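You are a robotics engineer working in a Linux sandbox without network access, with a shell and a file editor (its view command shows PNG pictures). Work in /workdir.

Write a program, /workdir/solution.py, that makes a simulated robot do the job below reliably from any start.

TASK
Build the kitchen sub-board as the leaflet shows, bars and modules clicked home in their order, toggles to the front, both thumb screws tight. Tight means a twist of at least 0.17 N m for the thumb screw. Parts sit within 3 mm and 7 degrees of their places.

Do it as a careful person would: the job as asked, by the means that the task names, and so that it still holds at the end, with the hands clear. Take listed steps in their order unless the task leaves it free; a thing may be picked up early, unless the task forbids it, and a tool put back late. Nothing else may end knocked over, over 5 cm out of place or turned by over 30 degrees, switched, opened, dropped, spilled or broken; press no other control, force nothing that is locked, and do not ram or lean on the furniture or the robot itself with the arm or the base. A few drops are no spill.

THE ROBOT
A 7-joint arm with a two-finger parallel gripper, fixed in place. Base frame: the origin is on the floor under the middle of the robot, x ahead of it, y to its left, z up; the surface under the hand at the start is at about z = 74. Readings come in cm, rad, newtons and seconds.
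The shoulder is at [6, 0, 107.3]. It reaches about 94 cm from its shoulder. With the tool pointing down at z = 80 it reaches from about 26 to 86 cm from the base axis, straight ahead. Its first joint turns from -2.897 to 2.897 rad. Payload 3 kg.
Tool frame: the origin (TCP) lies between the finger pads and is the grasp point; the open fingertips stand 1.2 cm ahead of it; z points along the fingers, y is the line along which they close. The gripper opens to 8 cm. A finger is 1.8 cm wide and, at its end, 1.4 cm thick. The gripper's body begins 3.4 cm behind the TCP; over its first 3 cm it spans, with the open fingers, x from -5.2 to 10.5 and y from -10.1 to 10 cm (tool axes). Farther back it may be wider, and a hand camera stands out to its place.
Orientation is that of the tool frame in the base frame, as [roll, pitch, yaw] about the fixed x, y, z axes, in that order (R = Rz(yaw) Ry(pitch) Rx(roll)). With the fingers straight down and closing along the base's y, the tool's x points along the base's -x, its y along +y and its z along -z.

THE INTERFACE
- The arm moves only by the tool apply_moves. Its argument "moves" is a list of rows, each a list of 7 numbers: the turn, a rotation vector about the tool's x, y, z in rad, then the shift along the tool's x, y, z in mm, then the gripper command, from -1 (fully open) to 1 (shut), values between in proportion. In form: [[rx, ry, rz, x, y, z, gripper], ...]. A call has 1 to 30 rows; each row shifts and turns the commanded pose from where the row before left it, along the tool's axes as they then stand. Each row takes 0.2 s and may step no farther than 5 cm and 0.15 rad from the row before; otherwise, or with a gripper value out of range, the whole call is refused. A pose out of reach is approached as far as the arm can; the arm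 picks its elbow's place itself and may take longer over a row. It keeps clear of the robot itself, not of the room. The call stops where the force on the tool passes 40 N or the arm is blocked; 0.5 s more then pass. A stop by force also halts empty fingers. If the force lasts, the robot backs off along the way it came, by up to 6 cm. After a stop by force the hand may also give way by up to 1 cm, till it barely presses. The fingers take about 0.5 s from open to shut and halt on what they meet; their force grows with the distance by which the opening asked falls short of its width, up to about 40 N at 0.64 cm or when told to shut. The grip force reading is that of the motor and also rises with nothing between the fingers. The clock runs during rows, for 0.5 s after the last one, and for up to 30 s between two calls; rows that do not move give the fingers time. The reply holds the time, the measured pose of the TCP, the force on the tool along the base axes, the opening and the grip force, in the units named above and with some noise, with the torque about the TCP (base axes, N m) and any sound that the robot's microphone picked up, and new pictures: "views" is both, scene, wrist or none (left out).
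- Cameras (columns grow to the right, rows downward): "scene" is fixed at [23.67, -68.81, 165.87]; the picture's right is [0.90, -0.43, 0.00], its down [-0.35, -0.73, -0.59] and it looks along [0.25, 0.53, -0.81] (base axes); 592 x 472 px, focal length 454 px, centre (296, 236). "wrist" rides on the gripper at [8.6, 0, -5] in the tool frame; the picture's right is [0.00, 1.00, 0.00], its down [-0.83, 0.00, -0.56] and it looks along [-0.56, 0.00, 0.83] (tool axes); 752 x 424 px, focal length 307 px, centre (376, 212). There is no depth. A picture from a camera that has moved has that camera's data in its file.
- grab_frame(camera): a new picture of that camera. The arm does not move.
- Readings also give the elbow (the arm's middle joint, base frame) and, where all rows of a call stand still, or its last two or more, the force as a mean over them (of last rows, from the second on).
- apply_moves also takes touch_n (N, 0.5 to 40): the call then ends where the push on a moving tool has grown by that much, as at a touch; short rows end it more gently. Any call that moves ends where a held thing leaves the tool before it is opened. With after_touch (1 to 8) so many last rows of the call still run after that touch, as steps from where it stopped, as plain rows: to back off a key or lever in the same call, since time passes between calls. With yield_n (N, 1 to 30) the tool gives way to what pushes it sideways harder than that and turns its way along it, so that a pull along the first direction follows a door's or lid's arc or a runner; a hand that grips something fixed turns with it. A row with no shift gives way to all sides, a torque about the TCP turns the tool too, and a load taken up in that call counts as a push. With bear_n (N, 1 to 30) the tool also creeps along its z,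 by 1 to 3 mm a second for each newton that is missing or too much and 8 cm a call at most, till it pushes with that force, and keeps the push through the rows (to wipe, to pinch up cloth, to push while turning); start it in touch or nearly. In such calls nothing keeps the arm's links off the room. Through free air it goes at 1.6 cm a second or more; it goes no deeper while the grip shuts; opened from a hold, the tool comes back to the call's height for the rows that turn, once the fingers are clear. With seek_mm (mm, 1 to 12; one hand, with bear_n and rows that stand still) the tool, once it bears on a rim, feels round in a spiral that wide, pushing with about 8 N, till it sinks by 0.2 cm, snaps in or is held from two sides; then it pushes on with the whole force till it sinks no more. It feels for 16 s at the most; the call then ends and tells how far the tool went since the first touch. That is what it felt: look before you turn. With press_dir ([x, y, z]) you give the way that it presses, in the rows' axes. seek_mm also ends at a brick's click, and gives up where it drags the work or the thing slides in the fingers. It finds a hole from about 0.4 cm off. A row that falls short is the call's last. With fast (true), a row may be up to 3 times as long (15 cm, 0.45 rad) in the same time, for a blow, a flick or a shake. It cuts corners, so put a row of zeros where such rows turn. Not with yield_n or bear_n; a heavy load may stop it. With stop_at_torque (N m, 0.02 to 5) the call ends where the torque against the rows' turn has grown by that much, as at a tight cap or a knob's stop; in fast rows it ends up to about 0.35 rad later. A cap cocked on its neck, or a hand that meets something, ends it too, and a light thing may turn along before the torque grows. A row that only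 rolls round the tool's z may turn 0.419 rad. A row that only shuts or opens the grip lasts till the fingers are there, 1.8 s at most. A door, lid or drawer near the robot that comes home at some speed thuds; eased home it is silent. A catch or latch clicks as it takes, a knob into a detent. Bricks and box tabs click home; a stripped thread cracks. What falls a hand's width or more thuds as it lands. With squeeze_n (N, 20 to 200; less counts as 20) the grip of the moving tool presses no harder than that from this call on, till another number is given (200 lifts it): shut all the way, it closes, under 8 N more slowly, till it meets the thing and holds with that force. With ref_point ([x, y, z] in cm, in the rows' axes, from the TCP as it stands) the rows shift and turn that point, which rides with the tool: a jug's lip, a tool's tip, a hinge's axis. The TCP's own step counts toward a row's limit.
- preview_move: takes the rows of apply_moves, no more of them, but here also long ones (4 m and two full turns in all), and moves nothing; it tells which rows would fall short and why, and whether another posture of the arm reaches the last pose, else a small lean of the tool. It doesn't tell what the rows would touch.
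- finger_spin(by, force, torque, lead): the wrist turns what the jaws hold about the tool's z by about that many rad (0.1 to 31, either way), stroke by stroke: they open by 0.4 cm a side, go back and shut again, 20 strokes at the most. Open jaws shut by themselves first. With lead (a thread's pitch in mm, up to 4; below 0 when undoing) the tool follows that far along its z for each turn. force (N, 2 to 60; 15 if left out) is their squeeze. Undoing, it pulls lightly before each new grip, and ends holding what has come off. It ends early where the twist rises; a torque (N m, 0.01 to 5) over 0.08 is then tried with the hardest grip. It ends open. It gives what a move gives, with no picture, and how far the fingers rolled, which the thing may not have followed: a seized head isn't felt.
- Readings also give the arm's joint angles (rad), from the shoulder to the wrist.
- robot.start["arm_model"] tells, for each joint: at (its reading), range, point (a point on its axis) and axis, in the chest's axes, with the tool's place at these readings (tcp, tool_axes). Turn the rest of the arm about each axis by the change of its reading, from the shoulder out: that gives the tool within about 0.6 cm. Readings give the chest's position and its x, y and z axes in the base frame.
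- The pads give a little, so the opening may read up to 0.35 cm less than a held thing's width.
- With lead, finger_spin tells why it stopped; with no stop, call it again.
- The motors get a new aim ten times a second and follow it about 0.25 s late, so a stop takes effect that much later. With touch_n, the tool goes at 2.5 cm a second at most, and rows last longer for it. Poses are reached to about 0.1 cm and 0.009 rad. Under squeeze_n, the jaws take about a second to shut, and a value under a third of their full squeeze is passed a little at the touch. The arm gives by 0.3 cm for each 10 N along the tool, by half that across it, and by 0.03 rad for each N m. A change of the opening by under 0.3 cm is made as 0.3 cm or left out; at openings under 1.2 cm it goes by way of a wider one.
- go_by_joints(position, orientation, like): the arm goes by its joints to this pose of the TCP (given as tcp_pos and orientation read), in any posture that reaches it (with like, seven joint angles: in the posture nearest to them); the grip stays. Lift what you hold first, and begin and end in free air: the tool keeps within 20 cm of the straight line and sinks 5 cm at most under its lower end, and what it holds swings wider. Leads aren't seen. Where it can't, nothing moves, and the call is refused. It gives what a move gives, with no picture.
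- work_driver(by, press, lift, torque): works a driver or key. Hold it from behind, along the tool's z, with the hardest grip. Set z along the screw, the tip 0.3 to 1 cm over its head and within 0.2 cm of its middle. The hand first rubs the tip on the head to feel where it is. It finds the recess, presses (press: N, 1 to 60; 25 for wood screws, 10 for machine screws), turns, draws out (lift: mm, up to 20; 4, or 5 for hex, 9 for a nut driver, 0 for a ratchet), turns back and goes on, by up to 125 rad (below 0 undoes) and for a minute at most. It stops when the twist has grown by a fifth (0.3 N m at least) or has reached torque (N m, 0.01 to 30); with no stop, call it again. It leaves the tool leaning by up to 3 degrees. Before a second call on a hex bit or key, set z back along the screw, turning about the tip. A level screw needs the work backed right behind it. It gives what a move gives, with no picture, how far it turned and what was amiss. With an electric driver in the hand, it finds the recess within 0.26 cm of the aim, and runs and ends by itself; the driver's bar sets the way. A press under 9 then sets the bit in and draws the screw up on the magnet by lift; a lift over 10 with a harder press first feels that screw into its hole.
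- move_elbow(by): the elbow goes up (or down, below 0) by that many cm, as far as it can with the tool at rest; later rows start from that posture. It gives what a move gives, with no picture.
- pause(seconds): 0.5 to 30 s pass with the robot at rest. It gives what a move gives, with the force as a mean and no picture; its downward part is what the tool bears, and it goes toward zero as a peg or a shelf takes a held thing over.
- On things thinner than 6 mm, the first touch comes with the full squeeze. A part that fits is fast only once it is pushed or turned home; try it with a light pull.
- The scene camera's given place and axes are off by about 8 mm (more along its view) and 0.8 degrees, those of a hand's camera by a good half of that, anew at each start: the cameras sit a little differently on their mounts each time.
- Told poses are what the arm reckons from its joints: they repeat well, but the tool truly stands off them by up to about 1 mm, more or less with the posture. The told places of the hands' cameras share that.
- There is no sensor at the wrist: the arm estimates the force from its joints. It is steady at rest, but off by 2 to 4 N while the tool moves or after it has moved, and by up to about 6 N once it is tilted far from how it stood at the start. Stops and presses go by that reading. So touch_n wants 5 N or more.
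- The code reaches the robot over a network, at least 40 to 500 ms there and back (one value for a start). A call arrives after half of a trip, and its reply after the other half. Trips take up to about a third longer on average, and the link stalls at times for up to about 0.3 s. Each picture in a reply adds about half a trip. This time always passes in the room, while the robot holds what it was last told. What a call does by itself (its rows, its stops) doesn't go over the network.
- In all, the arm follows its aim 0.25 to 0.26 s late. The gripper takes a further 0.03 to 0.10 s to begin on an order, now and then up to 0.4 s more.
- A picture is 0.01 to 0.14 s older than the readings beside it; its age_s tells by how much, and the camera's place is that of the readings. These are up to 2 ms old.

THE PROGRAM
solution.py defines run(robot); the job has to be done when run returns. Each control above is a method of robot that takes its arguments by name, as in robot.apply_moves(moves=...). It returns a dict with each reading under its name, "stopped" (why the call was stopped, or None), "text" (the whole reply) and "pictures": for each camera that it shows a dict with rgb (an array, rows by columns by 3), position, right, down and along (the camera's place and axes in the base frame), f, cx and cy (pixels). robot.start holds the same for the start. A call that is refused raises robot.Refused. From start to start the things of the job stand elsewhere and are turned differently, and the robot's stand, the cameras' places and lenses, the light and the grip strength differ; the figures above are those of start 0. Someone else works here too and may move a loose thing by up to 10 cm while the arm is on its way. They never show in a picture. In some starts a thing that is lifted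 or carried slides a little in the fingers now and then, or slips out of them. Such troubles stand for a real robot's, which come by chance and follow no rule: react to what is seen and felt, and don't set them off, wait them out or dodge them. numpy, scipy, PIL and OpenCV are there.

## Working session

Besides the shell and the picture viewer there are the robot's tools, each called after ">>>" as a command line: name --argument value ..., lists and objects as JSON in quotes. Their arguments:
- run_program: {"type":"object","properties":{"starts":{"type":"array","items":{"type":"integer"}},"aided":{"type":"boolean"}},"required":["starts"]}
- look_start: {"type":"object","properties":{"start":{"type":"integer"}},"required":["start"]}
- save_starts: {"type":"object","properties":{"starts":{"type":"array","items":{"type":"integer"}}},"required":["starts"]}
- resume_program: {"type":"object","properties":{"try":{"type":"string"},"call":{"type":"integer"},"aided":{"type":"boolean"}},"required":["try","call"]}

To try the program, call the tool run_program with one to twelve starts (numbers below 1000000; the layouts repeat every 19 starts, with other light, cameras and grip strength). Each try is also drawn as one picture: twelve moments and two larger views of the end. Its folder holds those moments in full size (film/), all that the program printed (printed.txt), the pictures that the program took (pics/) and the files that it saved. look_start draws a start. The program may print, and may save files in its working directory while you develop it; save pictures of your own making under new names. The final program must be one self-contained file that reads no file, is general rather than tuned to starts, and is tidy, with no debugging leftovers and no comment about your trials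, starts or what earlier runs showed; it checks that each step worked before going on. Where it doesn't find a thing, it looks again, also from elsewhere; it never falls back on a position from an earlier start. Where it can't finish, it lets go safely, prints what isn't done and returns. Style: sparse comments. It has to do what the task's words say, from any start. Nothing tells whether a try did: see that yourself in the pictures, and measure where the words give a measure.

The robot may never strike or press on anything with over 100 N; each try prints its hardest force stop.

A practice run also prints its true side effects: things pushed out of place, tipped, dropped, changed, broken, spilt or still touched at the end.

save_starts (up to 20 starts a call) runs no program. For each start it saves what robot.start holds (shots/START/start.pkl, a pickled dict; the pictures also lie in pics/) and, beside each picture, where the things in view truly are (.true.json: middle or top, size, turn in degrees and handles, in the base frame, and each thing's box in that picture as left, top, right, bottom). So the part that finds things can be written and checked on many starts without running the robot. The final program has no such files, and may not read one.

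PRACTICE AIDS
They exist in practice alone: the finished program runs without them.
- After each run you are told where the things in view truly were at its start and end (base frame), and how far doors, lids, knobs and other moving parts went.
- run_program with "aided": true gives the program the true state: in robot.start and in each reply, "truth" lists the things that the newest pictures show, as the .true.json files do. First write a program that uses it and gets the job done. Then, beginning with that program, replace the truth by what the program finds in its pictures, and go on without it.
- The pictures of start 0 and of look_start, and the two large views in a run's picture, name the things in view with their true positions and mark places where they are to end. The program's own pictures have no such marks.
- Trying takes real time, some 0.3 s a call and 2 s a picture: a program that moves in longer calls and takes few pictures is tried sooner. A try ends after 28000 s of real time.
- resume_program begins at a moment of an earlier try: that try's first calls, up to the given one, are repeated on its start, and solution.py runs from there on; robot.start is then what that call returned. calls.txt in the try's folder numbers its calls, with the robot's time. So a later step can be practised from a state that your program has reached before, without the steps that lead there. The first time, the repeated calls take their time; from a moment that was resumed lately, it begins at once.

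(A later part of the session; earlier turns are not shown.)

```bash
cd /workdir/dev; cat h_work.py i_main.py
```

```text
# ---------------------------------------------------------------- the work

TWIST = 0.28
PATIENCE = 30


class Job(Bench):
    def __init__(self, robot):
        super().__init__(robot)
        self.steps = leaflet_steps()
        self.move = self.spot = None
        self.fresh = self.inspected = False
        self.mishaps = Trouble, robot.Refused, ValueError, cv2.error

    # ------------------------------------------------------------ taking and setting down

    def refit(self, thing, T, views, rise=1e-5):
        others = self.scene(thing)
        T, support = refine(thing.shape, T, views, others, (6, 3, 2, 1.5), (1, 1, rise, 1e-6, 1e-6, 0.3))
        return support * agreement(thing.shape, T, views, others), T

    def relook(self, thing, views):
        """Fits a thing anew where it is thought to be; gives the merit."""
        merit, T = self.refit(thing, thing.T, views)
        if merit < 0.75 * thing.merit:
            starts = [shifted(thing.T, rot(Z * turn) @ X * 0.7) for turn in np.arange(6) * np.pi / 3]
            merit, T = max([(merit, T)] + [self.refit(thing, start, views) for start in starts],
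                           key=lambda fit: fit[0] + 0.05 * (fit[1] is T))
        note('  relook %.2f/%.2f' % (merit, thing.merit), 10 * (T - thing.T)[:3, 3], np.degrees(angle_between(T, thing.T)))  # dev
        if merit > max(0.2, 0.55 * thing.merit):
            thing.T = T
        elif not self.fresh or (merit < 0.12 and agreement(*thing.body, views, self.scene(thing), unseen=2) < 2):
            keep('lost', views[-1], [thing.body])  # dev
            self.forget(thing)
            raise Trouble('the %s is not where it was' % thing.kind.name)
        return merit

    def check_neighbours(self, thing, view):
        for other in self.loose():
            seen = sample(view.clear, view.project(carry(other.T, other.shape.corners))).mean() > 0.6
            if other is not thing and seen and np.linalg.norm(other.middle - thing.middle) < 16 + other.shape.radius:
                if agreement(other.shape, other.T, [view], self.scene(other), unseen=1.0) < 0.3:
                    keep('neighbour', view, [other.body])  # dev
                    self.spot = other.middle
                    raise Trouble('the %s has been moved' % other.kind.name)

    def learn_facing(self, thing):
        """Looks at the two sides of a thing of which only one bears a mark."""
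        mark = thing.T[:3, 2 if thing.kind is CARTRIDGE else 1] * (1 if thing.kind is CARTRIDGE else -1)
        outward = heading(thing.middle - self.arm.model.shoulder)
        sides = [heading(-mark), heading(mark)] if abs(mark[2]) < 0.8 else [outward, outward + 1]
        views = []
        for side in sides:
            views += self.glance(thing.middle, side, 0.85 if abs(mark[2]) < 0.8 else 1.2, 21)
            if views:
                self.relook(thing, views)
                thing.T, vote = facing(thing.kind, thing.T, views, self.scene(thing))
                note('  facing', vote, thing.T[:3, 1:3].T.ravel())  # dev
                keep('facing', views[-1], [thing.body])  # dev
                thing.facing_known = vote > 0.2
                if thing.facing_known:
                    break

    def lower(self, goal, slack=0.3):
        """Goes straight down to a pose, feeling for anything in the way."""
        arm = self.arm
        above = shifted(goal, Z * (arm.T - goal)[2, 3])
        if self.planner.forearm_room(arm.model.solve([goal], [arm.q])[0])[0] < 0:
            raise Trouble('the forearm would not keep clear')
        arm.settle(above, 0.1)
        arm.nudge((goal - above)[:3, 3], step=0.5, touch_n=8)
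        if (arm.T - goal)[2, 3] > slack:
            note('  blocked', arm.T[:3, 3] - goal[:3, 3], arm.force, arm.stopped[:60])  # dev
            raise Trouble('something is in the way')

    def rise(self):
        self.arm.follow([self.raised(self.arm.aim)], step=1.5, touch_n=15)

    def take(self, move):
        arm, thing = self.arm, move.thing
        thing.T, self.spot, self.move = move.source, thing.middle, move
        self.planner.failed.append(thing.T @ move.grip)
        arm.asked = 8
        self.travel(self.raised(shifted(thing.T @ move.grip, 3 * Z)))
        views = [arm.look()]
        first = self.relook(thing, views)
        if not self.fresh:
            self.check_neighbours(thing, views[0])
        arm.asked = move.opening
        arm.follow([self.raised(shifted(thing.T @ move.grip, 3 * Z))])
        self.lower(thing.T @ move.grip)
        views.append(arm.look())
        merit, T = self.refit(thing, thing.T, views, 0.1)
        note('  second %.2f' % merit, 10 * (T - thing.T)[:3, 3], np.degrees(angle_between(T, thing.T)))  # dev
        if merit > 0.45 * first and near(thing.kind, T, thing.T, 0.4, 0.15):
            thing.T = T
        elif first > 0.35 and merit < 0.3 * first:
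            self.forget(thing)
            raise Trouble('the %s is not between the fingers' % thing.kind.name)
        keep('grasp', views[-1], [thing.body])  # dev
        grasp = thing.T @ move.grip
        arm.settle(shifted(grasp, Z * max(0, SKIM - table_room(grasp, move.width)[0])), 0.08)
        if move.rough:
            arm.jaws(0, squeeze_n=20)
            move.width = arm.width
        arm.jaws(move.width - 0.5, squeeze_n=200)
        off = inv(arm.T) @ thing.T @ move.grip
        note('  width', arm.width, arm.reply['finger_force'], 'off', 10 * off[:3, 3], np.degrees(rotvec(off[:3, :3])))  # dev
        if abs(arm.width - move.width) < 0.3 and arm.width > 0.25:
            self.held, self.hold = thing, pose(off[:3, 3] * (1, 0, 1), rot(rotvec(off[:3, :3]) * Y)) @ inv(move.grip)
            arm.least = max(arm.width - 0.38, 0.12)
            if arm.nudge(Z * 2, step=1, touch_n=20):
                self.planner.failed.pop()
                return
            note('  caught', arm.force, arm.T[:3, 3] - grasp[:3, 3], arm.stopped)  # dev
        self.held, arm.least = None, 0.0
        arm.jaws(move.opening)
        self.forget(thing)
        raise Trouble('the %s does not come with the fingers' % thing.kind.name)

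    def in_hand(self):
        """Measures how the thing sits between the fingers, where it may have slid; gives the picture."""
        arm, thing = self.arm, self.held
        view, others = arm.look(), self.scene(thing)
        spread = (0.15, 0.04, 0.1, 0.02 if thing.kind is COVER else 0.004, 0.08, 0.004)
        down = unit(Z - 3 * arm.T[2, :3] * (1, 0, 1))

        def fit(slide=0.0, turn=0.0):
            start = arm.T @ turned(shifted(self.hold, slide * down), Y * turn, Z * min(slide, 0.8))
            T, support = refine(thing.shape, start, [view], others, (8, 4, 2, 1.5), spread, arm.T)
            return support * agreement(thing.shape, T, [view], others), T

        merit, T = fit()
        first = merit  # dev
        for enough, least, slides, turns in ((0.5, 0, 4, 1), (0.3, 0.4, 7, 4)):
            if merit < enough:
                starts = itertools.product(0.35 * np.arange(slides), 0.15 * np.arange(-turns, turns + 1))
                slid = max(itertools.starmap(fit, starts), key=lambda f: f[0])
                merit, T = slid if slid[0] > max(least, merit + 0.1) else (merit, T)
        change = inv(arm.T) @ T @ inv(self.hold)
        note('  in hand', first, merit, 10 * change[:3, 3], np.degrees(rotvec(change[:3, :3])))  # dev
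        keep('hand', view, [(thing.shape, T), self.case.body, (thing.shape, arm.T @ self.hold)])  # dev
        # A grommet shows too little to better the first measure, unless it has slid.
        if merit > 0.22 and (thing.kind is not GROMMET or np.linalg.norm(change[:3, 3]) > 0.2):
            self.hold = squared(inv(arm.T) @ T)
        return view

    def release(self, opening):
        arm, thing = self.arm, self.held
        thing.T, self.held, arm.least = arm.T @ self.hold, None, 0.0
        arm.jaws(opening)

    def put_down(self):
        """Sets the held thing on a free spot; False if it has to be looked for there."""
        arm, thing, move, planner = self.arm, self.held, self.move, self.planner
        goal = planner.resting_place(move, self.hold)
        if goal is None:
            raise Trouble('there is no room to set the %s down' % thing.kind.name)
        spots, middle = planner.spots, carry(goal, thing.shape.middle)
        planner.spots = spots[np.linalg.norm(spots[:, :2] - middle[:2], axis=1) > 5]
        self.travel(self.raised(goal @ inv(self.hold)))
        if not move.rough:
            self.in_hand()
        tool = goal @ inv(self.hold)
        floor = shifted(tool, Z * max(-0.3, SKIM - table_room(tool, move.width)[0] - 0.1))
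        arm.follow([self.raised(tool)])
        self.lower(shifted(tool, Z * (1.5 if move.rough else 0.8)), 1.0 if move.rough else 2.0)
        if not arm.stopped:
            arm.settle(shifted(tool, Z * (arm.T - tool)[2, 3]), 0.06)
            arm.nudge(Z * (floor - arm.T)[2, 3], step=0.12, touch_n=6)
        note('  down', 10 * (arm.T - tool)[:3, 3], arm.force, bool(arm.stopped), goal[:3, 3], goal[2, :3])  # dev
        sure = (arm.T - tool)[2, 3] < 0.6 and not move.rough and thing.kind is not SCREW
        self.release(move.width + 1.2)
        planner.spots, thing.T = spots, shifted(goal, Z * (TABLE - thing.shape.lowest(goal)))
        planner.used[thing.kind].append(middle)
        arm.nudge(Z * 3, step=1)
        if not sure:
            self.forget(thing)
            arm.asked = 8
            self.take_stock(middle)

    def drag(self, thing, tool, by):
        """Slides a thing along under the shut fingertips."""
        arm, grip = self.arm, inv(thing.T) @ tool
        note('== drag', thing.kind.name, thing.middle, tool[:3, 3], by)  # dev
        self.planner.failed.append(tool)
        arm.asked = 8
        self.travel(self.raised(tool))
        self.relook(thing, [arm.look()])
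        arm.jaws(0)
        self.lower(shifted(thing.T @ grip, Z * 0.8), 0.6)
        if not arm.nudge(-Z * 1.6, step=0.15, touch_n=5):
            arm.bear(7, 20, by)
        note('  dragged', arm.T[:3, 3] - tool[:3, 3], arm.force, arm.stopped)  # dev
        self.rise()
        thing.T, arm.asked = shifted(thing.T, by), 8
        self.forget(thing)
        self.take_stock(thing.middle)

    # ------------------------------------------------------------ fitting

    def check_case(self, view):
        """Corrects the case's pose by a picture taken right over the place of work."""
        case = next((thing for thing in self.things if thing.fitted and thing.kind is COVER), self.case)
        others = self.scene(case, self.held) + [(self.held.shape, self.arm.T @ self.hold)]
        T, support = refine(case.shape, case.T, [view], others, (3, 2, 1.5), (0.1, 0.1, 0.05, 1e-4, 1e-4, 0.002))
        note('  case', support, 10 * (T - case.T)[:3, 3] @ T[:3, :3])  # dev
        if support > 0.25 and self.held.kind is not COVER:
            self.move_case(T @ inv(case.T))

    def insert(self, step):
        arm, thing, move, fit = self.arm, self.held, self.move, FITS[step.kind]

        def tool(height=0.0, aside=0.0):
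            return self.case.T @ shifted(step.place, (aside, 0, height)) @ inv(self.hold)

        def height():
            return (arm.T - tool())[2, 3]

        def measure():
            view, slide = self.in_hand(), self.hold @ move.grip
            room = self.planner.gaps(tool()[None], move.width, move.width, self.planner.obstacles(thing)).min()
            if room < -0.15 or np.linalg.norm(slide[:3, 3]) > 1.2 or angle_between(slide, np.eye(4)) > 0.3:
                raise Trouble('the %s has slid in the fingers' % thing.kind.name)
            return view

        def where(what):  # dev
            note('  ' + what, 10 * (inv(self.case.T @ step.place) @ arm.T @ self.hold)[:3, 3], 'F', arm.force @ self.case.T[:3, :3], arm.stopped[15:60])  # dev

        self.spot = tool()[:3, 3]
        self.travel(self.raised(tool(0, fit.aside)))
        measure()
        arm.follow([self.raised(tool(0, fit.aside))])
        self.lower(tool(fit.entry + 0.45, fit.aside), 0.8)
        for _ in range(3):
            if arm.stopped:
                arm.nudge(Z * max(0.3, fit.entry + 0.45 - height()), step=0.4)
            self.check_case(measure())
            arm.settle(tool(fit.entry + 0.35))
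            where('over')  # dev
            clicks, arm.asked = arm.clicks, 0 if fit.force > 10 else arm.asked
            arm.nudge(-Z * (fit.entry + 0.6), step=0.15, touch_n=min(10, fit.force))
            where('touch')  # dev
            if thing.kind is SCREW and height() < 0.1:
                raise Trouble('the thumb screw does not meet its thread')
            if height() > fit.inside:
                arm.bear(min(fit.force, 15), 2, seek_mm=3)
                where('seek')  # dev
            if height() < fit.inside:
                break
            arm.nudge(Z * (fit.entry + 0.6 - height()), step=0.4)
        else:
            raise Trouble('the %s does not go in' % thing.kind.name)
        if fit.force > 10:
            arm.bear(fit.force)
            where('press')  # dev
            arm.nudge(Z * GIVE * fit.force)
        step.felt_home = arm.clicks > clicks if fit.clicks else abs(height()) < 0.2
        self.release(move.width + (1.2 if thing.kind is SCREW else RELEASE))
        self.finish(step, thing)

    def finish(self, step, thing):
        """Presses or screws home a thing that sits in its place, and checks it."""
        thing.T = self.case.T @ step.place
        self.spot, step.presses = thing.middle, step.presses + 1
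        self.forget(thing)
        if thing.kind is SCREW:
            step.felt_home = self.tighten(thing)
        self.rise()
        if FITS[thing.kind].spot and not step.felt_home:
            step.felt_home = self.press(thing)
        view, others = self.arm.look(), self.scene()
        T, support = refine(thing.shape, thing.T, [view], others, (6, 3, 2, 1.5), SNUG)
        merit = support * agreement(thing.shape, T, [view], others)
        note('  after', merit, 10 * (inv(thing.T) @ T)[:3, 3], 'home', step.felt_home)  # dev
        keep('after', view, [thing.body, self.case.body])  # dev
        if not step.felt_home or merit < 0.22 or not near(thing.kind, T, thing.T, 0.28, 0.1):
            raise Trouble('the %s is not home' % thing.kind.name)
        self.things.append(thing)
        step.thing, thing.fitted = thing, True

    def upright_pose(self, point, opening, turns):
        """The handiest pose with the fingers down at a point."""
        poses = np.array([pose(point, rot(Z * turn) @ DOWN) for turn in heading(self.case.T[:, 0]) + turns])
        room = self.planner.gaps(poses, opening, opening, self.planner.obstacles()).min(1)
        cost = self.planner.reach_cost(poses) - 5 * np.minimum(room, 0.4)
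        return poses[np.argmin(cost + [0.2 * angle_between(T, self.arm.T) for T in poses])]

    def press(self, thing):
        """Pushes a part with the shut fingertips; tells whether it clicked or stands as low as it should."""
        arm, clicks, fit = self.arm, self.arm.clicks, FITS[thing.kind]
        T = self.upright_pose(carry(thing.T, fit.spot) + 1.2 * Z, 0, np.arange(4) * np.pi / 2)
        arm.asked = 0
        self.travel(self.raised(T))
        self.lower(shifted(T, Z * 0.8), 0.6)
        arm.settle(shifted(T, Z * (arm.T - T)[2, 3]), 0.06)
        arm.nudge(-Z * 1.1, step=0.15, touch_n=8)
        for force in (27, 30) if fit.clicks else (15,):
            if arm.clicks == clicks and (arm.T - T)[2, 3] > -0.25:
                arm.bear(force)
                note('  tip', force, 10 * (inv(T) @ arm.T)[:3, 3] * (1, 1, -1), arm.force)  # dev
        high = (arm.T - T)[2, 3]
        arm.nudge(Z * 1.5, step=0.5)
        self.rise()
        if thing.kind is GROMMET and 0.25 < high < 0.6:
            # Its groove is open on three sides only, so upside down it stands proud.
            self.things.append(Thing(GROMMET, shifted(turned(thing.T, np.pi * thing.T[:3, 1], thing.middle), Z * high), 0.3))
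            raise Trouble('the grommet is upside down')
        return arm.clicks > clicks or -0.18 < high < (0.08 if fit.clicks else 0.18)

    def tighten(self, screw):
        arm = self.arm
        point = carry(screw.T, (0, 0, 3.25))
        if tilts(arm.T[None])[0] > 0.04 or np.linalg.norm(arm.T[:3, 3] - point) > 0.35 or arm.width < 3:
            T = self.upright_pose(point, 3.7, np.arange(8) * np.pi / 4)
            if np.linalg.norm(arm.T[:3, 3] - point) < 3:
                self.rise()
            arm.asked = 3.7
            self.travel(self.raised(T))
            self.lower(T)
            arm.settle(T, 0.05)
        for _ in range(6):
            rolled = arm.spin(by=31, force=15, torque=TWIST, lead=0.7)
            note('  spin', rolled, 10 * (arm.T[:3, 3] - point), arm.stopped)  # dev
            if 'nothing' in arm.stopped or arm.T[2, 3] < point[2] - 1.2:
                break
            if arm.stopped:
                rolled = arm.spin(by=2, force=40, torque=TWIST)
                note('  check', rolled, arm.stopped)  # dev
                if 'twist' in arm.stopped and rolled < 0.3:
                    return True
        return False

    # ------------------------------------------------------------ the whole job

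    def in_case(self, thing):
        return (np.abs(carry(inv(self.case.T), thing.middle)[:2]) < (14.5, 9.3)).all()

    def sits(self, thing, goal, height):
        off = carry(thing.T - goal, thing.shape.middle)
        return np.linalg.norm(off[:2]) < 0.3 and off[2] < height and near(thing.kind, thing.T, goal, 9, 0.3)

    def advance(self, step):
        """Makes one move towards filling a place."""
        kind, goal = step.kind, self.case.T @ step.place
        things = sorted(self.loose(kind), key=lambda thing: (
            not self.in_case(thing), thing.T[2, 2] < 0.9, np.linalg.norm(thing.middle - goal[:3, 3])))
        for thing in things:
            if step.presses and kind.alike is not None and not thing.facing_known:
                thing.T = min(thing.T, thing.T @ kind.alike, key=lambda T: angle_between(T, goal))
            if step.felt_home and self.sits(thing, goal, 0.22):
                step.thing, thing.T, thing.fitted = thing, goal, True
                return
            if step.presses < 2 and self.sits(thing, goal, FITS[kind].inside + 0.1):
                step.felt_home, self.arm.asked = False, 8
                return self.finish(step, thing)
        step.felt_home, step.presses = False, 0
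        strays = [thing for thing in self.loose() if self.in_case(thing) and thing.kind is not kind]
        things = strays or [thing for thing in things if self.in_case(thing)] or things
        if not things:
            step.moves += PATIENCE // 4
            raise Trouble('the %s is not in sight' % kind.name)
        self.spot = things[0].middle
        if not things[0].facing_known:
            self.learn_facing(things[0])
        direct = (self.planner.direct(thing, goal) for thing in things if thing.facing_known and not strays)
        move = next(filter(None, itertools.chain(direct, map(self.planner.aside, things))), None)
        if move:
            note('==', move.thing.kind.name, 'final' if move.final else 'rough' if move.rough else 'aside', move.grip[:3, 3], move.width, np.degrees(tilts(np.array([move.source @ move.grip]))), move.thing.middle, 't=%.0f' % self.arm.reply['time_s'])  # dev
            self.take(move)
            return self.insert(step) if move.final else self.put_down()
        slide = self.planner.drag(things[0])
        if not slide:
            self.forget(things[0])
            raise Trouble('the %s cannot be taken' % things[0].kind.name)
        return self.drag(things[0], *slide)

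    def free_hand(self):
        arm = self.arm
        if self.held and not arm.least:
            self.held.T = arm.T @ self.hold
            self.spot = self.held.middle
            self.forget(self.held)
            self.held = None
        self.rise()
        if self.held:
            self.put_down()

    def prepare(self):
        """Surveys the bench, from other places if the first go fails."""
        for skew in (0, 1, -1):
            try:
                return self.survey(skew)
            except self.mishaps as trouble:
                note('TROUBLE', traceback.format_exc())  # dev
                self.things.clear()
                self.arm.mount[:] = np.eye(4)
                if skew < 0:
                    raise trouble

    def build(self):
        """Works through the steps. After any trouble it frees the hand and looks how things lie."""
        troubled, self.spot = any(map(self.missing, LOOSE)), self.case.middle
        while not all(step.done for step in self.steps):
            step = next(step for step in self.steps if not step.done)
            step.moves += 1
            try:
                self.fresh = troubled
                if troubled:
                    self.free_hand()
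                    self.arm.asked, troubled = 8, False
                    self.take_stock(self.spot)
                if step.kind is COVER and not self.inspected:
                    self.inspected = self.inspect()
                else:
                    self.advance(step)
            except self.mishaps as trouble:
                note('TROUBLE', trouble if isinstance(trouble, Trouble) else traceback.format_exc(), self.arm.T[:3, 3], 't=%.0f' % self.arm.reply['time_s'])  # dev
                troubled = True
                step.moves += 1
                if step.moves > PATIENCE:
                    raise trouble
            if step.moves > PATIENCE and not step.done:
                raise Trouble('the %s could not be brought to its place' % step.kind.name)

    def retire(self):
        """Sets down what it may hold and lifts the hand clear."""
        arm = self.arm
        with contextlib.suppress(*self.mishaps):
            if self.held:
                self.free_hand()
        with contextlib.suppress(*self.mishaps):
            if self.held:
                arm.nudge(Z * (TABLE + 1.5 - arm.T[2, 3]), step=0.4, touch_n=6)
                self.release(arm.width + 1.2)
        arm.follow([self.raised(arm.aim, 20)], touch_n=15)


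def run(robot):
    job = Job(robot)
    try:
        job.prepare()
        job.build()
    except job.mishaps as trouble:
        print('Stopped: %s.' % trouble)
    job.retire()
    left = [step.kind.name for step in job.steps if not step.done]
    print('Not done: %s.' % ', '.join(left) if left else 'The sub-board is built.')
```

```bash
cd /workdir/dev; cat f_plan.py g_job.py
```

```text
# ---------------------------------------------------------------- choosing grips

CRUISE, RELEASE, SKIM = 10.8, 0.5, 0.12
LIFT = pose(Z) - np.eye(4)
DOWN = rot(X * np.pi)
Grips = collections.namedtuple('Grips', 'poses costs width')


def clear_grips(shape, poses, costs, width):
    """Of these tool poses in a shape's frame, those at which only the pads will touch it."""
    free = hand_blocks(width + 1.2, width + 0.4).gaps(poses, Blocks([(shape, np.eye(4))]), 0.3).min(1) > 0.15
    return Grips(np.array(poses)[free], np.array(costs)[free], width)


def pinch_grips(shape, pinch):
    """The tool poses that lay both pads flat on a pinch."""
    lo, hi = np.sort(np.reshape(pinch[:6], (3, 2)), axis=1).T
    across, small = np.eye(3)[pinch[6]], shape.radius < 2.5
    width = float((hi - lo) @ across)
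    face = np.prod(hi - lo) / width
    spots = np.array(list(itertools.product(*[
        [(a + b) / 2] if k else np.linspace(a - 0.9, b + 0.9, 21 if small or b - a < 1.5 else 15)
        for a, b, k in zip(lo, hi, across)])))
    pad = np.array(list(itertools.product(np.linspace(-0.84, 0.84, 17), [0], np.linspace(-0.68, 1.13, 17))))
    poses, costs = [], []
    for quarter, turn, side in itertools.product(range(4), (0, 15, 30, 35, 45, 55, 60, 75), (-1, 1)):
        ahead = rot(across * np.radians(90 * quarter + turn)) @ np.roll(across, 1)
        R = np.c_[np.cross(side * across, ahead), side * across, ahead]
        points = spots[:, None] + pad @ R.T
        touching = ((points > lo) & (points < hi)).all(2)
        area = 3.5 * touching.mean(1)
        centre = touching @ pad / np.maximum(touching.sum(1), 1)[:, None]
        lever = np.linalg.norm(np.cross(spots + centre @ R.T - shape.middle, across), axis=1)
        cost = 2.5 * np.exp(-area / min(1, face / 2)) + 0.1 * lever + 0.1 * (turn % 15 > 0)
        cost += 0.4 * np.abs(centre[:, 0]) + 0.1 * np.abs(centre[:, 2] - 0.2)
        for k in np.flatnonzero(area > min(0.25 if small else 0.6, 0.35 * face)):
            poses.append(pose(spots[k], R)), costs.append(cost[k])
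    return clear_grips(shape, poses, costs, width)


@functools.lru_cache(None)
def grips_of(kind):
    return [pinch_grips(kind.shape, pinch) for pinch in kind.pinches]


def rough_grips(thing):
    """Holds with level jaws across any part of a thing that does not taper; it may turn as they shut."""
    shape, n, cell = thing.shape, int(thing.shape.radius / 0.37) + 5, 0.37
    points = np.mgrid[tuple(slice(a + 0.02, b, 0.17) for a, b in zip(shape.low, shape.high))].reshape(3, -1).T
    points = points[shape.colour_at(points) >= 0] - shape.middle
    found = collections.defaultdict(list)
    for turn, lean in itertools.product(np.arange(24) * np.pi / 12, 0.3 * np.arange(-3, 4)):
        R = thing.T[:3, :3].T @ rot(Z * turn) @ rot(Y * lean) @ DOWN
        x, y, z = (points @ R).T
        sides = np.full((2, 2 * n + 1, 2 * n + 1), -99.0)
        for side, sign in zip(sides, (1, -1)):
            np.maximum.at(side, tuple(np.round(np.array([x, z - 0.25]) / cell).astype(int) + n), sign * y)
        cover = ndimage.uniform_filter((sides[0] > -99) * 1.0, 5)
        sides = ndimage.maximum_filter(sides, (1, 5, 5))
        width = sides.sum(0) + 0.1
        taper = width - ndimage.minimum_filter(width, 3)
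        for i, j in np.argwhere((cover > 0.3) & (width > 0.7) & (width < 6.5) & (taper < 0.35)):
            spot = np.array([(i - n) * cell, (sides[0, i, j] - sides[1, i, j]) / 2, (j - n) * cell])
            cost = 2 * (1 - cover[i, j]) + 3 * taper[i, j] + 0.2 * abs(spot[0]) + 2 * (1 - np.abs(R[:, 1]).max())
            found[np.ceil(width[i, j] / 0.3) * 0.3].append((pose(shape.middle + R @ spot, R), cost))
    return [clear_grips(shape, *zip(*options), width) for width, options in found.items()]


def tilts(poses):
    return np.arccos(np.clip(-poses[:, 2, 2], -1, 1))


def table_room(poses, width):
    heights = hand_blocks(width + 1.2).heights(poses)
    return np.minimum(heights[:, :6].min(1, initial=9), heights[:, 6:].min(1, initial=9) - 0.3)


def table_cost(poses, width, least=SKIM):
    """The cost of these tool poses over a bare table."""
    cost = np.full(len(poses), np.inf)
    fair = np.flatnonzero((tilts(poses) < 1.1) & (np.abs(poses[:, 2, 1]) < 0.72))
    room = table_room(poses[fair], width)
    lean = 0.5 * tilts(poses[fair]) ** 2 + 2 * np.abs(poses[fair, 2, 1])
    cost[fair] = np.where(room > least, lean + 2 * np.maximum(0.35 - room, 0) + 8 * np.maximum(SKIM - room, 0), np.inf)
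    return cost


def landing_cost(poses, width):
    """The same for setting down, where a thing may be let go a hair above the table."""
    return table_cost(poses, width, -0.2)


class Rest:
    """A way to rest on the table: how often a thing must then be set down anew until it stands upright,
    and a few grips (tool poses and widths) that lead on."""

    def __init__(self, T):
        self.T, self.steps, self.onward = shifted(T, Z * TABLE), 0 if T[2, 2] > 0.99 else 9, []

    def choose_onward(self, kind, prices):
        options = {}
        for S, (g, price) in itertools.product(kind.same, zip(grips_of(kind), prices)):
            cost = g.costs + table_cost(self.T @ S @ g.poses, g.width) + price
            for j in np.flatnonzero(np.isfinite(cost)):
                T = self.T @ S @ g.poses[j]
                key = tuple(np.round(T[:3, :3].ravel(), 1))
                if cost[j] < options.get(key, (np.inf,))[0]:
                    options[key] = cost[j], shifted(T, -Z * TABLE), g.width
        self.onward = [option[1:] for option in sorted(options.values(), key=lambda o: o[0])[:4]]


@functools.lru_cache(None)
def rests_of(kind):
    rests = [Rest(T) for T in kind.rests()]
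    landings = {rest: [landing_cost(rest.T @ g.poses, g.width) for g in grips_of(kind)] for rest in rests}
    for rest in (rest for rest in rests if rest.steps == 0):
        fitting = [np.where((tilts(g.poses) < FITS[kind].lean) & (np.abs(g.poses[:, 1, 1]) > 0.9)
                            & (g.width > 1 or kind is not SCREW), 3 * tilts(g.poses), np.inf) for g in grips_of(kind)]
        if kind is SCREW:
            landings[rest] = fitting
        else:
            rest.choose_onward(kind, fitting)
    for steps in range(3):
        goals = [rest for rest in rests if rest.steps == steps]
        for rest in (rest for rest in rests if goals and rest.steps == 9):
            rest.choose_onward(kind, [np.min(costs, 0) for costs in zip(*map(landings.get, goals))])
            rest.steps = steps + 1 if rest.onward else 9
    # A screw stands only in a hole.
    return [rest for rest in rests if rest.steps < 9 and not (kind is SCREW and rest.steps == 0)]


class Move:
    """Take the thing, which lies at `source`, by the tool pose `grip` in its frame."""

    def __init__(self, thing, source, grip, width, opening):
        self.thing, self.source, self.grip, self.width, self.opening = thing, source, grip, width, opening
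        self.final, self.rough, self.blockers, self.shun = False, False, [], None


class Planner:
    def __init__(self, model, things):
        self.model, self.things = model, things
        self.spots, self.failed, self.used = np.zeros((0, 3)), [], collections.defaultdict(list)

    def obstacles(self, *apart):
        rest = [thing for thing in self.things if thing not in apart]
        return Blocks([thing.body for thing in rest], rest)

    def gaps(self, poses, opening, width, blocks):
        """The gaps to all blocks while the hand comes straight down to each pose and shuts."""
        hand, gaps = hand_blocks(opening, width), np.inf
        for height in (0, 1.5, 4, 8):
            gaps = np.minimum(gaps, hand.gaps(poses + height * LIFT, blocks, 0.8))
        return gaps

    def passes(self, poses, opening, body):
        """Whether the open hand can go straight up from each pose without brushing what it held."""
        hand, own = hand_blocks(opening), Blocks([body])
        heights = (0, 0.4, 0.8, 1.2, 1.6, 2.2, 3, 4)
        return np.all([hand.gaps(poses + height * LIFT, own, 0.3).min(1) > 0.1 for height in heights], 0)

    def forearm_room(self, q):
        """The gap that the forearm keeps at these joint angles."""
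        limbs = self.model.limbs(q)
        room = self.obstacles().distances(limbs.reshape(-1, 3)).reshape(len(q), -1).min(1)
        return np.minimum(room, limbs[..., 2].min(1) - TABLE - 5) - 7

    def reach_cost(self, poses):
        """Joints near their limits cost more, and so does a wrist that is straight or rolled far, since it may flip."""
        q, ease = self.model.postures(poses)
        roll, bend = np.abs(q[:, 4]), q[:, 5]
        cost = 2 * np.maximum(0.35 - ease, 0) + 3 * np.maximum(0.25 - bend, 0) + 2 * np.maximum(roll - 1.1, 0)
        cost[(ease < 0.08) | (roll > 2.15) | (bend < -0.4) | (self.forearm_room(q) < 1)] = np.inf
        fair = np.flatnonzero(np.isfinite(cost))
        if len(fair):
            cost[fair[self.model.solve(poses[fair] + CRUISE * LIFT, q[fair], 20)[1] < 0.04]] = np.inf
        return cost

    def repeat_cost(self, poses):
        """Tool poses like those that have failed cost more, and are barred after the second time."""
        count = sum((np.linalg.norm((poses - T)[:, :3, 3], axis=1) < 0.8) & (np.abs(poses[:, :3, 1] @ T[:3, 1]) > 0.9)
                    for T in self.failed)
        return np.where(count > 1, np.inf, count)

    def ranked(self, thing, price, rough):
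        """Batches of the ways to take a thing, cheapest first; `price` adds what the grips cost later on."""
        batches = []
        ways = ([np.eye(4)], rough_grips(thing)) if rough else (thing.kind.same, grips_of(thing.kind))
        for S, grips in itertools.product(*ways):
            source = thing.T @ S
            poses = source @ grips.poses
            cost = grips.costs + table_cost(poses, grips.width) + self.repeat_cost(poses)
            ids = np.flatnonzero(np.isfinite(cost))
            if len(ids):
                cost = cost[ids] + price(grips.poses[ids], grips.width)
                order = np.argsort(cost)[:np.isfinite(cost).sum()]
                batches += [(cost[k], source, grips.poses[ids[k]], grips.width)
                            for k in np.array_split(order, len(order) // 150 + 1) if len(k)]
        return sorted(batches, key=lambda batch: batch[0][0])

    def best(self, thing, price, fits=None, blocked=False, rough=False):
        """The cheapest way to take a thing. With `blocked`, loose things may be in the way at a cost."""
        blocks, least, best = self.obstacles(thing), np.inf, None
        loose = np.array([blocked and not o.fitted and o.kind in LOOSE[:-1] for o in blocks.owners])
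        for cost, source, grips, width in self.ranked(thing, price, rough):
            if cost[0] >= least:
                break
            if fits:
                cost = cost + fits(grips, width)
            for margin, extra in ((1.2, 0.0), (0.7, 0.6), (2.4, 0.8)):
                ids = np.flatnonzero(cost + extra < least)
                if not len(ids) or (margin > 1.2 and width + margin > 8):
                    continue
                poses = source @ grips[ids]
                gaps = self.gaps(poses, width + margin, width, blocks)
                room = gaps[:, ~loose].min(1) * self.passes(poses, width + margin, thing.body)
                room *= table_room(poses, width + margin - 1.2) > SKIM
                hits = [{blocks.owners[j] for j in np.flatnonzero(loose & (row < 0.3))} for row in gaps]
                total = np.where(room > 0.15, cost[ids] + extra + np.maximum(0.7 - room, 0) * 1.5, np.inf)
                total += [sum(2 + o.shape.radius / 4 for o in hit) for hit in hits]
                fair = np.flatnonzero(total < least)
                if len(fair):
                    total = total[fair] + self.reach_cost(poses[fair])
                    if total.min() < least:
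                        least, k = total.min(), fair[total.argmin()]
                        best = Move(thing, source, grips[ids[k]], width, width + margin)
                        best.blockers, best.rough = sorted(hits[k], key=self.things.index), rough
        return best

    def fit_cost(self, thing, poses, width):
        """The cost of these tool poses for letting go of a thing at its place."""
        room = self.gaps(poses, width + RELEASE, width, self.obstacles(thing)).min(1)
        cost = np.where(room > 0, 3 * np.maximum(0.3 - room, 0), np.inf)
        if np.isfinite(cost).any():
            cost[room > 0] += self.reach_cost(poses[room > 0])
        return cost

    def direct(self, thing, goal):
        """A move that brings a thing to its place in one go, with the camera over the free end of the rail."""
        def price(grips, _):
            poses = goal @ grips
            side = 0.2 * (1 - poses[:, :3, 0] @ goal[:3, 0]) * (thing.shape.high[1] > 2)
            firm = np.linalg.norm(grips[:, :3, 3] - thing.shape.middle, axis=1) < (1.4 if thing.kind is GROMMET else 99)
            return np.where(firm & (tilts(poses) < FITS[thing.kind].lean), tilts(poses) + side, np.inf)

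        move = self.best(thing, price, lambda grips, width: self.fit_cost(thing, goal @ grips, width))
        if move:
            move.final = True
        return move

    def rest_costs(self, kind, grips, width):
        return np.array([landing_cost(rest.T @ grips, width) + 10 * rest.steps for rest in rests_of(kind)])

    def free_spots(self, thing, shun):
        blocks = self.obstacles(thing)
        tops = blocks.centre[:, 2] + blocks.placed(np.eye(4))[2][0, :, 2] - TABLE
        spots, edge = self.spots[:, :2], self.spots[:, 2]
        points = np.c_[spots, np.full(len(spots), TABLE)]
        apart = np.minimum(blocks.distances(points + Z), blocks.distances(points + 3 * Z)) - thing.shape.radius
        crowd = (np.maximum(np.clip(2.5 * tops, 5, 13) - apart, 0)).max(1)
        radius = np.linalg.norm(spots - self.model.shoulder[:2], axis=1)
        cost = 0.4 * crowd + 0.1 * np.maximum(np.abs(radius - 56) - 10, 0) + 0.1 * np.maximum(14 - edge, 0)
        cost += 0.03 * np.linalg.norm(points - thing.middle, axis=1)
        cost += sum(np.linalg.norm(spots - point[:2], axis=1) < 8 for point in self.used[thing.kind])
        if shun is not None:
            cost += 0.3 * np.maximum(22 - np.linalg.norm(points - shun, axis=1), 0)
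        cost[(apart.min(1) < 1) | (edge < thing.shape.radius + 3)] = np.inf
        best = np.argsort(cost)[:min(40, np.isfinite(cost).sum())]
        return points[best], cost[best]

    def resting_place(self, move, hold):
        """Where to set a thing down, as nearly upright as the hold allows and handy for the next grip."""
        thing, grip = move.thing, inv(hold)
        points, spot_costs = self.free_spots(thing, move.shun)
        if not len(points):
            return None
        frames = np.array([flat(*point, turn) for point in points for turn in np.arange(16) * np.pi / 8])
        blocks, costs = self.obstacles(thing), self.rest_costs(thing.kind, grip[None], move.width)[:, 0]
< truncated lines 281-348 >
...e(0.2, 1, 5)], blocks, 3).min(1)
            edge = self.spots[np.linalg.norm(self.spots[:, :2] - (middle + by)[:2], axis=1).argmin(), 2]
            cost = costs + 0.3 * length + max(0, 6 - edge) + 0.5 * np.abs(np.cross(poses[:, :3, 3] - middle, unit(by))[:, 2])
            ids = np.argsort(cost)[:200]
            if room.min() < tight - 0.05 or cost[ids[0]] > least:
                continue
            for k in (0.5, 1):
                cost[ids] += 99 * (hand_blocks(0).gaps(pose(by * k) @ poses[ids], blocks, 0.2).min(1) < 0.1)
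            k = ids[cost[ids].argmin()]
            if cost[k] < min(least, 99):
                thing.T = shifted(start, by)
                cost = cost[k] + (0 if self.any_grip(thing) else 12 - own.gaps(pose(by), blocks, 3).mean())
                thing.T = start
                if cost < least:
                    least, best = cost, (poses[k], by)
        return best


# ---------------------------------------------------------------- knowing the bench

# Where the camera looks in the case's frame (x, y), from which side and how steeply (degrees), and from how far.
HIGH_VIEWS = [(0, 3, 90, 75), (20, 0, 90, 75), (38, 0, 90, 75), (27, 0, 160, 60), (0, 5, 160, 55), (-24, 5, 160, 55),
              (-44, 5, 160, 62), (-42, 2, 90, 75), (-22, 2, 90, 75), (-38, 5, 30, 80), (-24, 5, 20, 58),
              (0, 5, 20, 55), (27, 0, 20, 62), (-26, -5, -70, 65)]
AFIELD = [(0, 0), (-28, 0), (28, 0), (-48, 5), (-15, -18), (15, -18), (-15, 22), (15, 22), (-40, 22), (45, 10)]
CLOSE_VIEWS = [(0, -1, 90, 60, 22), (-3, -3, 170, 55, 24), (0, -3, 90, 85, 26), (3, -3, 10, 55, 24), (0, -2, 90, 42, 30)]
SURE = 0.42


class Bench:
    """The arm, what is known of the things around it, and the ways to get about and look."""

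    def __init__(self, robot):
        self.arm = Arm(robot)
        self.things = []
        self.planner = Planner(self.arm.model, self.things)
        self.case = self.held = self.hold = None
        self.cruise = CRUISE
        self.hints = collections.defaultdict(list)

    def scene(self, *apart):
        return [thing.body for thing in self.things if thing not in apart]

    def loose(self, *kinds):
        return [thing for thing in self.things if thing.kind in (kinds or LOOSE) and not thing.fitted]

    def missing(self, kind):
        return kind.count - sum(thing.kind is kind for thing in self.things)

    def move_case(self, change):
        for thing in self.things:
            if thing.fitted:
                thing.T = squared(change @ thing.T)

    # ------------------------------------------------------------ getting about

    def load(self):
        """The hand and what it holds."""
        bodies = [(finger_shape(max(self.arm.width, self.arm.asked)), np.eye(4))] + PALM
        return Blocks(bodies + ([(self.held.shape, self.hold)] if self.held else []))

    def raised(self, T, height=0.0):
        return shifted(T, Z * max(0.0, max(height, self.cruise) - self.load().heights(T).min()))

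    def route(self, stops, height):
        """Poses that lead by the joints from over here to over the last stop; None if that way is not free."""
        model = self.arm.model
        here, stops = self.raised(self.arm.aim, height), [self.raised(T, height) for T in stops]
        q, ease = model.postures(stops)
        if ease.min() < 0.03:
            return None
        q = np.vstack([model.solve([here], [self.arm.q])[0], q])
        q = np.vstack([np.linspace(a, b, int(np.abs(b - a).max() / 0.08) + 2)[1:] for a, b in zip(q, q[1:])])
        path = [here] + [self.raised(T, height) for T in model.forward(q)[0][:-1]] + stops[-1:]
        room = self.load().gaps(path, self.planner.obstacles(self.held), 2).min(1)
        forearm = self.planner.forearm_room(q)
        free = room.min() > min(1.2, max(room[[0, -1]].min() - 0.2, 0.1)) and forearm.min() > min(1, forearm[0] - 0.5)
        return path if free else None

    def way(self, goal):
        middle = between(self.arm.aim, goal, 0.5)
        inward = unit((self.arm.model.shoulder - middle[:3, 3]) * (1, 1, 0))
        routes = (self.route([shifted(middle, via * inward)] * (via > 0) + [goal], height)
                  for height, via in itertools.product((CRUISE, 14, 18, 23, 29), (0, 8, 16)))
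        return next((path for path in routes if path), None)

    def travel(self, goal):
        """Goes up, across and down to a pose."""
        arm, path = self.arm, self.way(goal)
        if not path:
            raise Trouble('there is no free way')
        for leg in (path[:1], path[1:], [goal]):
            if any(np.abs(T - arm.aim).max() > 0.01 for T in leg) and not arm.follow(leg) and arm.stopped:
                raise Trouble('the arm was stopped on its way')
            arm.lift_elbow(8 if self.held else 3)
        if arm.at(goal, 8, 0.6) and not arm.at(goal, 0.3, 0.025):
            note('  short', *arm.error(goal), arm.q, arm.model.postures(goal)[1], 'out of reach' in arm.reply['text'])  # dev
            arm.lift_elbow(1)
            arm.aim = arm.T
            arm.follow([goal], touch_n=15)
        if not arm.at(goal, 1.5, 0.1):
            raise Trouble('the arm fell short')

    # ------------------------------------------------------------ looking round

    def within_reach(self, T):
        for _ in range(12):
            if self.arm.model.postures(T)[1][0] > 0.12:
                return T
            outward = (T[:3, 3] - self.arm.model.shoulder) * (1, 1, 0)
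            T = shifted(T, unit(outward) * (2 if np.linalg.norm(outward) < 50 else -2))
        return None

    def glance(self, point, azimuth, elevation, distance, height=CRUISE + 1):
        """A list of the picture of a point from that side, taken from farther off if need be; empty if there is no room."""
        for extra in (0, 6, 14):
            T = self.within_reach(self.raised(aim_camera(point, distance + extra, azimuth, elevation), height))
            if T is not None and self.load().gaps(T, self.planner.obstacles(), 3).min() > 2.5 and self.way(T):
                self.travel(T)
                return [self.arm.look()]
        return []

    def tour(self, stations, skew=0):
        views = []
        for x, y, side, steep, *distance in stations:
            side, steep = heading(self.case.T[:, 0]) + np.radians(side + 15 * skew), np.radians(steep)
            if distance:
                views += self.glance(carry(self.case.T, (x, y, 2)), side, steep, distance[0])
            else:
                views += self.glance(carry(self.case.T, (x, y, 0)), side, steep, 38 / np.sin(steep), 30.3)
        return views

    def circle(self, point):
        """Pictures of a spot from all round."""
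        outward, views = heading(point - self.arm.model.shoulder), []
        for side, steep in ((-125, 62), (-65, 56), (0, 62), (0, 84), (65, 56), (125, 62)):
            views += self.glance(point, outward + np.radians(side), np.radians(steep), 28)
        return views

    def find_case(self, skew):
        """Finds the case roughly: at first in the scene picture, else from high above the table."""
        arm = self.arm
        arm.follow([self.raised(arm.aim, 32)])
        views = [] if skew else [View(arm.robot.start['pictures']['scene'], np.eye(4))]
        for azimuth in np.array([0, 0.7, 1.4, 0.35, -0.7, -1.4, -0.35]) * skew if skew else ():
            arm.follow([self.raised(aim_camera(rot(Z * azimuth) @ (62, 0, TABLE), 48, azimuth, 1.1), 32)])
            views.append(arm.look())
        guesses = Plan(views, pose((35, 10, TABLE)), (70, 85), 0.4).guesses(CASE, np.eye(4), 1)
        if not guesses:
            raise Trouble('the case is not in sight')
        T = guesses[0][1]
        self.case = Thing(CASE, refine(CASE.shape, T, views_of(views, T[:3, 3], 1), reaches=(5, 3, 2))[0])
        self.case.fitted = True
        self.things.append(self.case)

    def survey(self, skew):
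        """Finds the case, the leaflet and the parts, and the hand camera's true place on the way."""
        arm = self.arm
        self.find_case(skew)
        case, high = self.case, self.tour(HIGH_VIEWS, skew)
        far = views_of(high, case.T[:3, 3], 5)
        guesses = Plan(far, case.T, (22, 18), 0.3).guesses(CASE, np.eye(4), 1)
        case.T = calibrate(guesses[0][1] if guesses else case.T, far, arm.mount, (10, 7, 4, 2))[0]
        leaflet, support = find_leaflet(case.T, high)
        if support < 0.4:
            raise Trouble('the leaflet is not in sight')
        self.things.append(Thing(LEAFLET, leaflet))
        close = self.tour(CLOSE_VIEWS, skew)
        case.T = calibrate(case.T, far + close, arm.mount, (5, 3, 1.5))[0]
        align_pads(high, arm.mount)
        case.T, support = calibrate(case.T, far + close, arm.mount, (3, 1.5), 1e-4)
        note('case', support, case.T[:3, 3], arm.mount[:3, 3], len(high), len(close))  # dev
        if support < 0.45:
            raise Trouble('the case could not be measured')
        for view in high + close:
            view.hide_fingers(0.15)
        plan = self.whole_plan(high + close)
        self.planner.spots = plan.spots()
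        self.look_for(plan)
        self.find_block(plan.views)
        note('found', len(self.things), np.array([t.merit for t in self.things]))  # dev

    def whole_plan(self, views):
        return Plan(views, self.case.T @ pose((-5, 3, 0)), (70, 36), 0.2)

    def look_for(self, plan):
        """Looks for the missing parts on the table."""
        off = ~ndimage.binary_dilation(plan.table(), iterations=8)
        for kind in filter(self.missing, LOOSE):
            for merit, T in search(kind, plan, self.scene(), self.missing(kind), off):
                self.add(kind, T, merit, plan.views)

    def find_block(self, views):
        screws = [t for t in self.loose(SCREW) if len(views_of(views, t.middle, 3)) == 3]
        T, merit = block_under([t.T for t in screws if t.shape.lowest(t.T) > TABLE + 0.4], views, self.scene())
        for screw in screws:
            if T is None or merit < 0.3:
                merit, T = search_anyhow(BLOCK, views_of(views, screw.middle, 6), self.scene(), screw.middle, 16)
        if T is not None and merit >= 0.3:
            self.add(BLOCK, T, merit, views)

    def add(self, kind, T, merit, views):
        if kind.alike is not None:
            T = facing(kind, T, views, self.scene())[0]
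        self.things.append(Thing(kind, T, merit))
        if len(views) < 10 or kind is BLOCK: note('add', kind.name, merit, self.things[-1].middle, T[2, :3])  # dev

    def forget(self, thing):
        """Drops a thing from what is known, and keeps its pose as a hint for the next search."""
        self.things.remove(thing)
        self.hints[thing.kind].append(thing.T)
        thing.fitted = False

    def review(self, views, point=None):
        """Checks the loose things around a point (or all) against the pictures, and looks for the missing ones there.
        Gives the finds that are too doubtful to be taken for true."""
        for thing in self.loose(*LOOSE, BLOCK):
            close = point is None or np.linalg.norm(thing.middle - point) < 16 + thing.shape.radius / 2
            if close and len(views_of(views, thing.middle, 3)) == 3:
                merit, T = appraise(thing.kind, thing.T, views, self.scene(thing))
                if merit > max(0.27, 0.7 * thing.merit):
                    thing.T = T
                else:
                    note('doubt', thing.kind.name, merit, thing.merit)  # dev
                    self.forget(thing)
        known = list(self.things)
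        self.look_for(self.whole_plan(views) if point is None else Plan(views, pose((*point[:2], TABLE)), (26, 26), 0.2))
        doubtful = [thing for thing in self.loose() if thing not in known and thing.merit < 0.55]
        self.things[:] = [thing for thing in self.things if thing not in doubtful]
        for kind in LOOSE if point is not None else ():
            for _ in range(self.missing(kind)):
                starts = self.hints[kind][-3:] + [thing.T for thing in doubtful if thing.kind is kind]
                merit, T = search_anyhow(kind, views, self.scene(), point, starts=starts)
                if merit > SURE:
                    self.add(kind, T, merit, views)
                elif merit > 0.28:
                    doubtful.append(Thing(kind, T, merit))
        if self.missing(BLOCK):
            self.find_block(views)
        return doubtful

    def take_stock(self, point):
        """Finds out how things lie around a point, and looks farther afield while any are missing."""
        def remoteness(spot):
            return np.linalg.norm(spot - point)

        spots = [np.array([*point[:2], TABLE + 2]), None]
        spots += sorted((carry(self.case.T, (x, y, 2)) for x, y in AFIELD), key=remoteness)
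        # What is unaccounted for may stand on top of other things.
        self.cruise, doubtful, followed = CRUISE + 7.5, [], []
        while spots:
            spot = spots.pop(0)
            views = self.tour(HIGH_VIEWS) if spot is None else self.circle(spot)
            stock_dump(self, views, point if spot is None else spot)  # dev
            doubtful += self.review(views, spot) if len(views) > 2 else []
            if not any(map(self.missing, LOOSE)):
                break
            followed += [spot] * (spot is not None)
            leads = [thing for thing in doubtful if self.missing(thing.kind) and thing.merit > 0.36
                     and all(np.linalg.norm(thing.middle - other) > 9 for other in followed)]
            spots[:0] = [max(leads, key=lambda thing: thing.merit).middle] if leads else []
        for thing in sorted(doubtful, key=lambda thing: -thing.merit):
            tried = sum(near(thing.kind, thing.T, T, 1.5, 0.5) for T in self.hints[thing.kind])
            if self.missing(thing.kind) and tried < 2 and not overlaps(*thing.body, [t.body for t in self.loose()]):
                note('add doubtful', thing.kind.name, thing.merit, thing.middle)  # dev
                self.things.append(thing)
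        self.cruise = CRUISE

    def inspect(self):
        """Checks from several sides that all fitted parts are still in their places."""
        views = self.tour(CLOSE_VIEWS)
        stock_dump(self, views, self.case.middle)  # dev
        for thing in [t for t in self.things if t.fitted and t is not self.case]:
            others = self.scene(thing)
            merit, T = appraise(thing.kind, thing.T, views, others, SNUG)
            note('  inspect', thing.kind.name, merit, 10 * (inv(thing.T) @ T)[:3, 3])  # dev
            if merit < 0.2 or not near(thing.kind, T, thing.T, 0.28, 0.1):
                better, T = search_anyhow(thing.kind, views, others, thing.middle, 12, [thing.T])
                if merit < 0.06 or (better > merit + 0.15 and not near(thing.kind, T, thing.T, 0.28, 0.1)):
                    self.forget(thing)
                    self.take_stock(thing.middle)
                    return False
        return True
```

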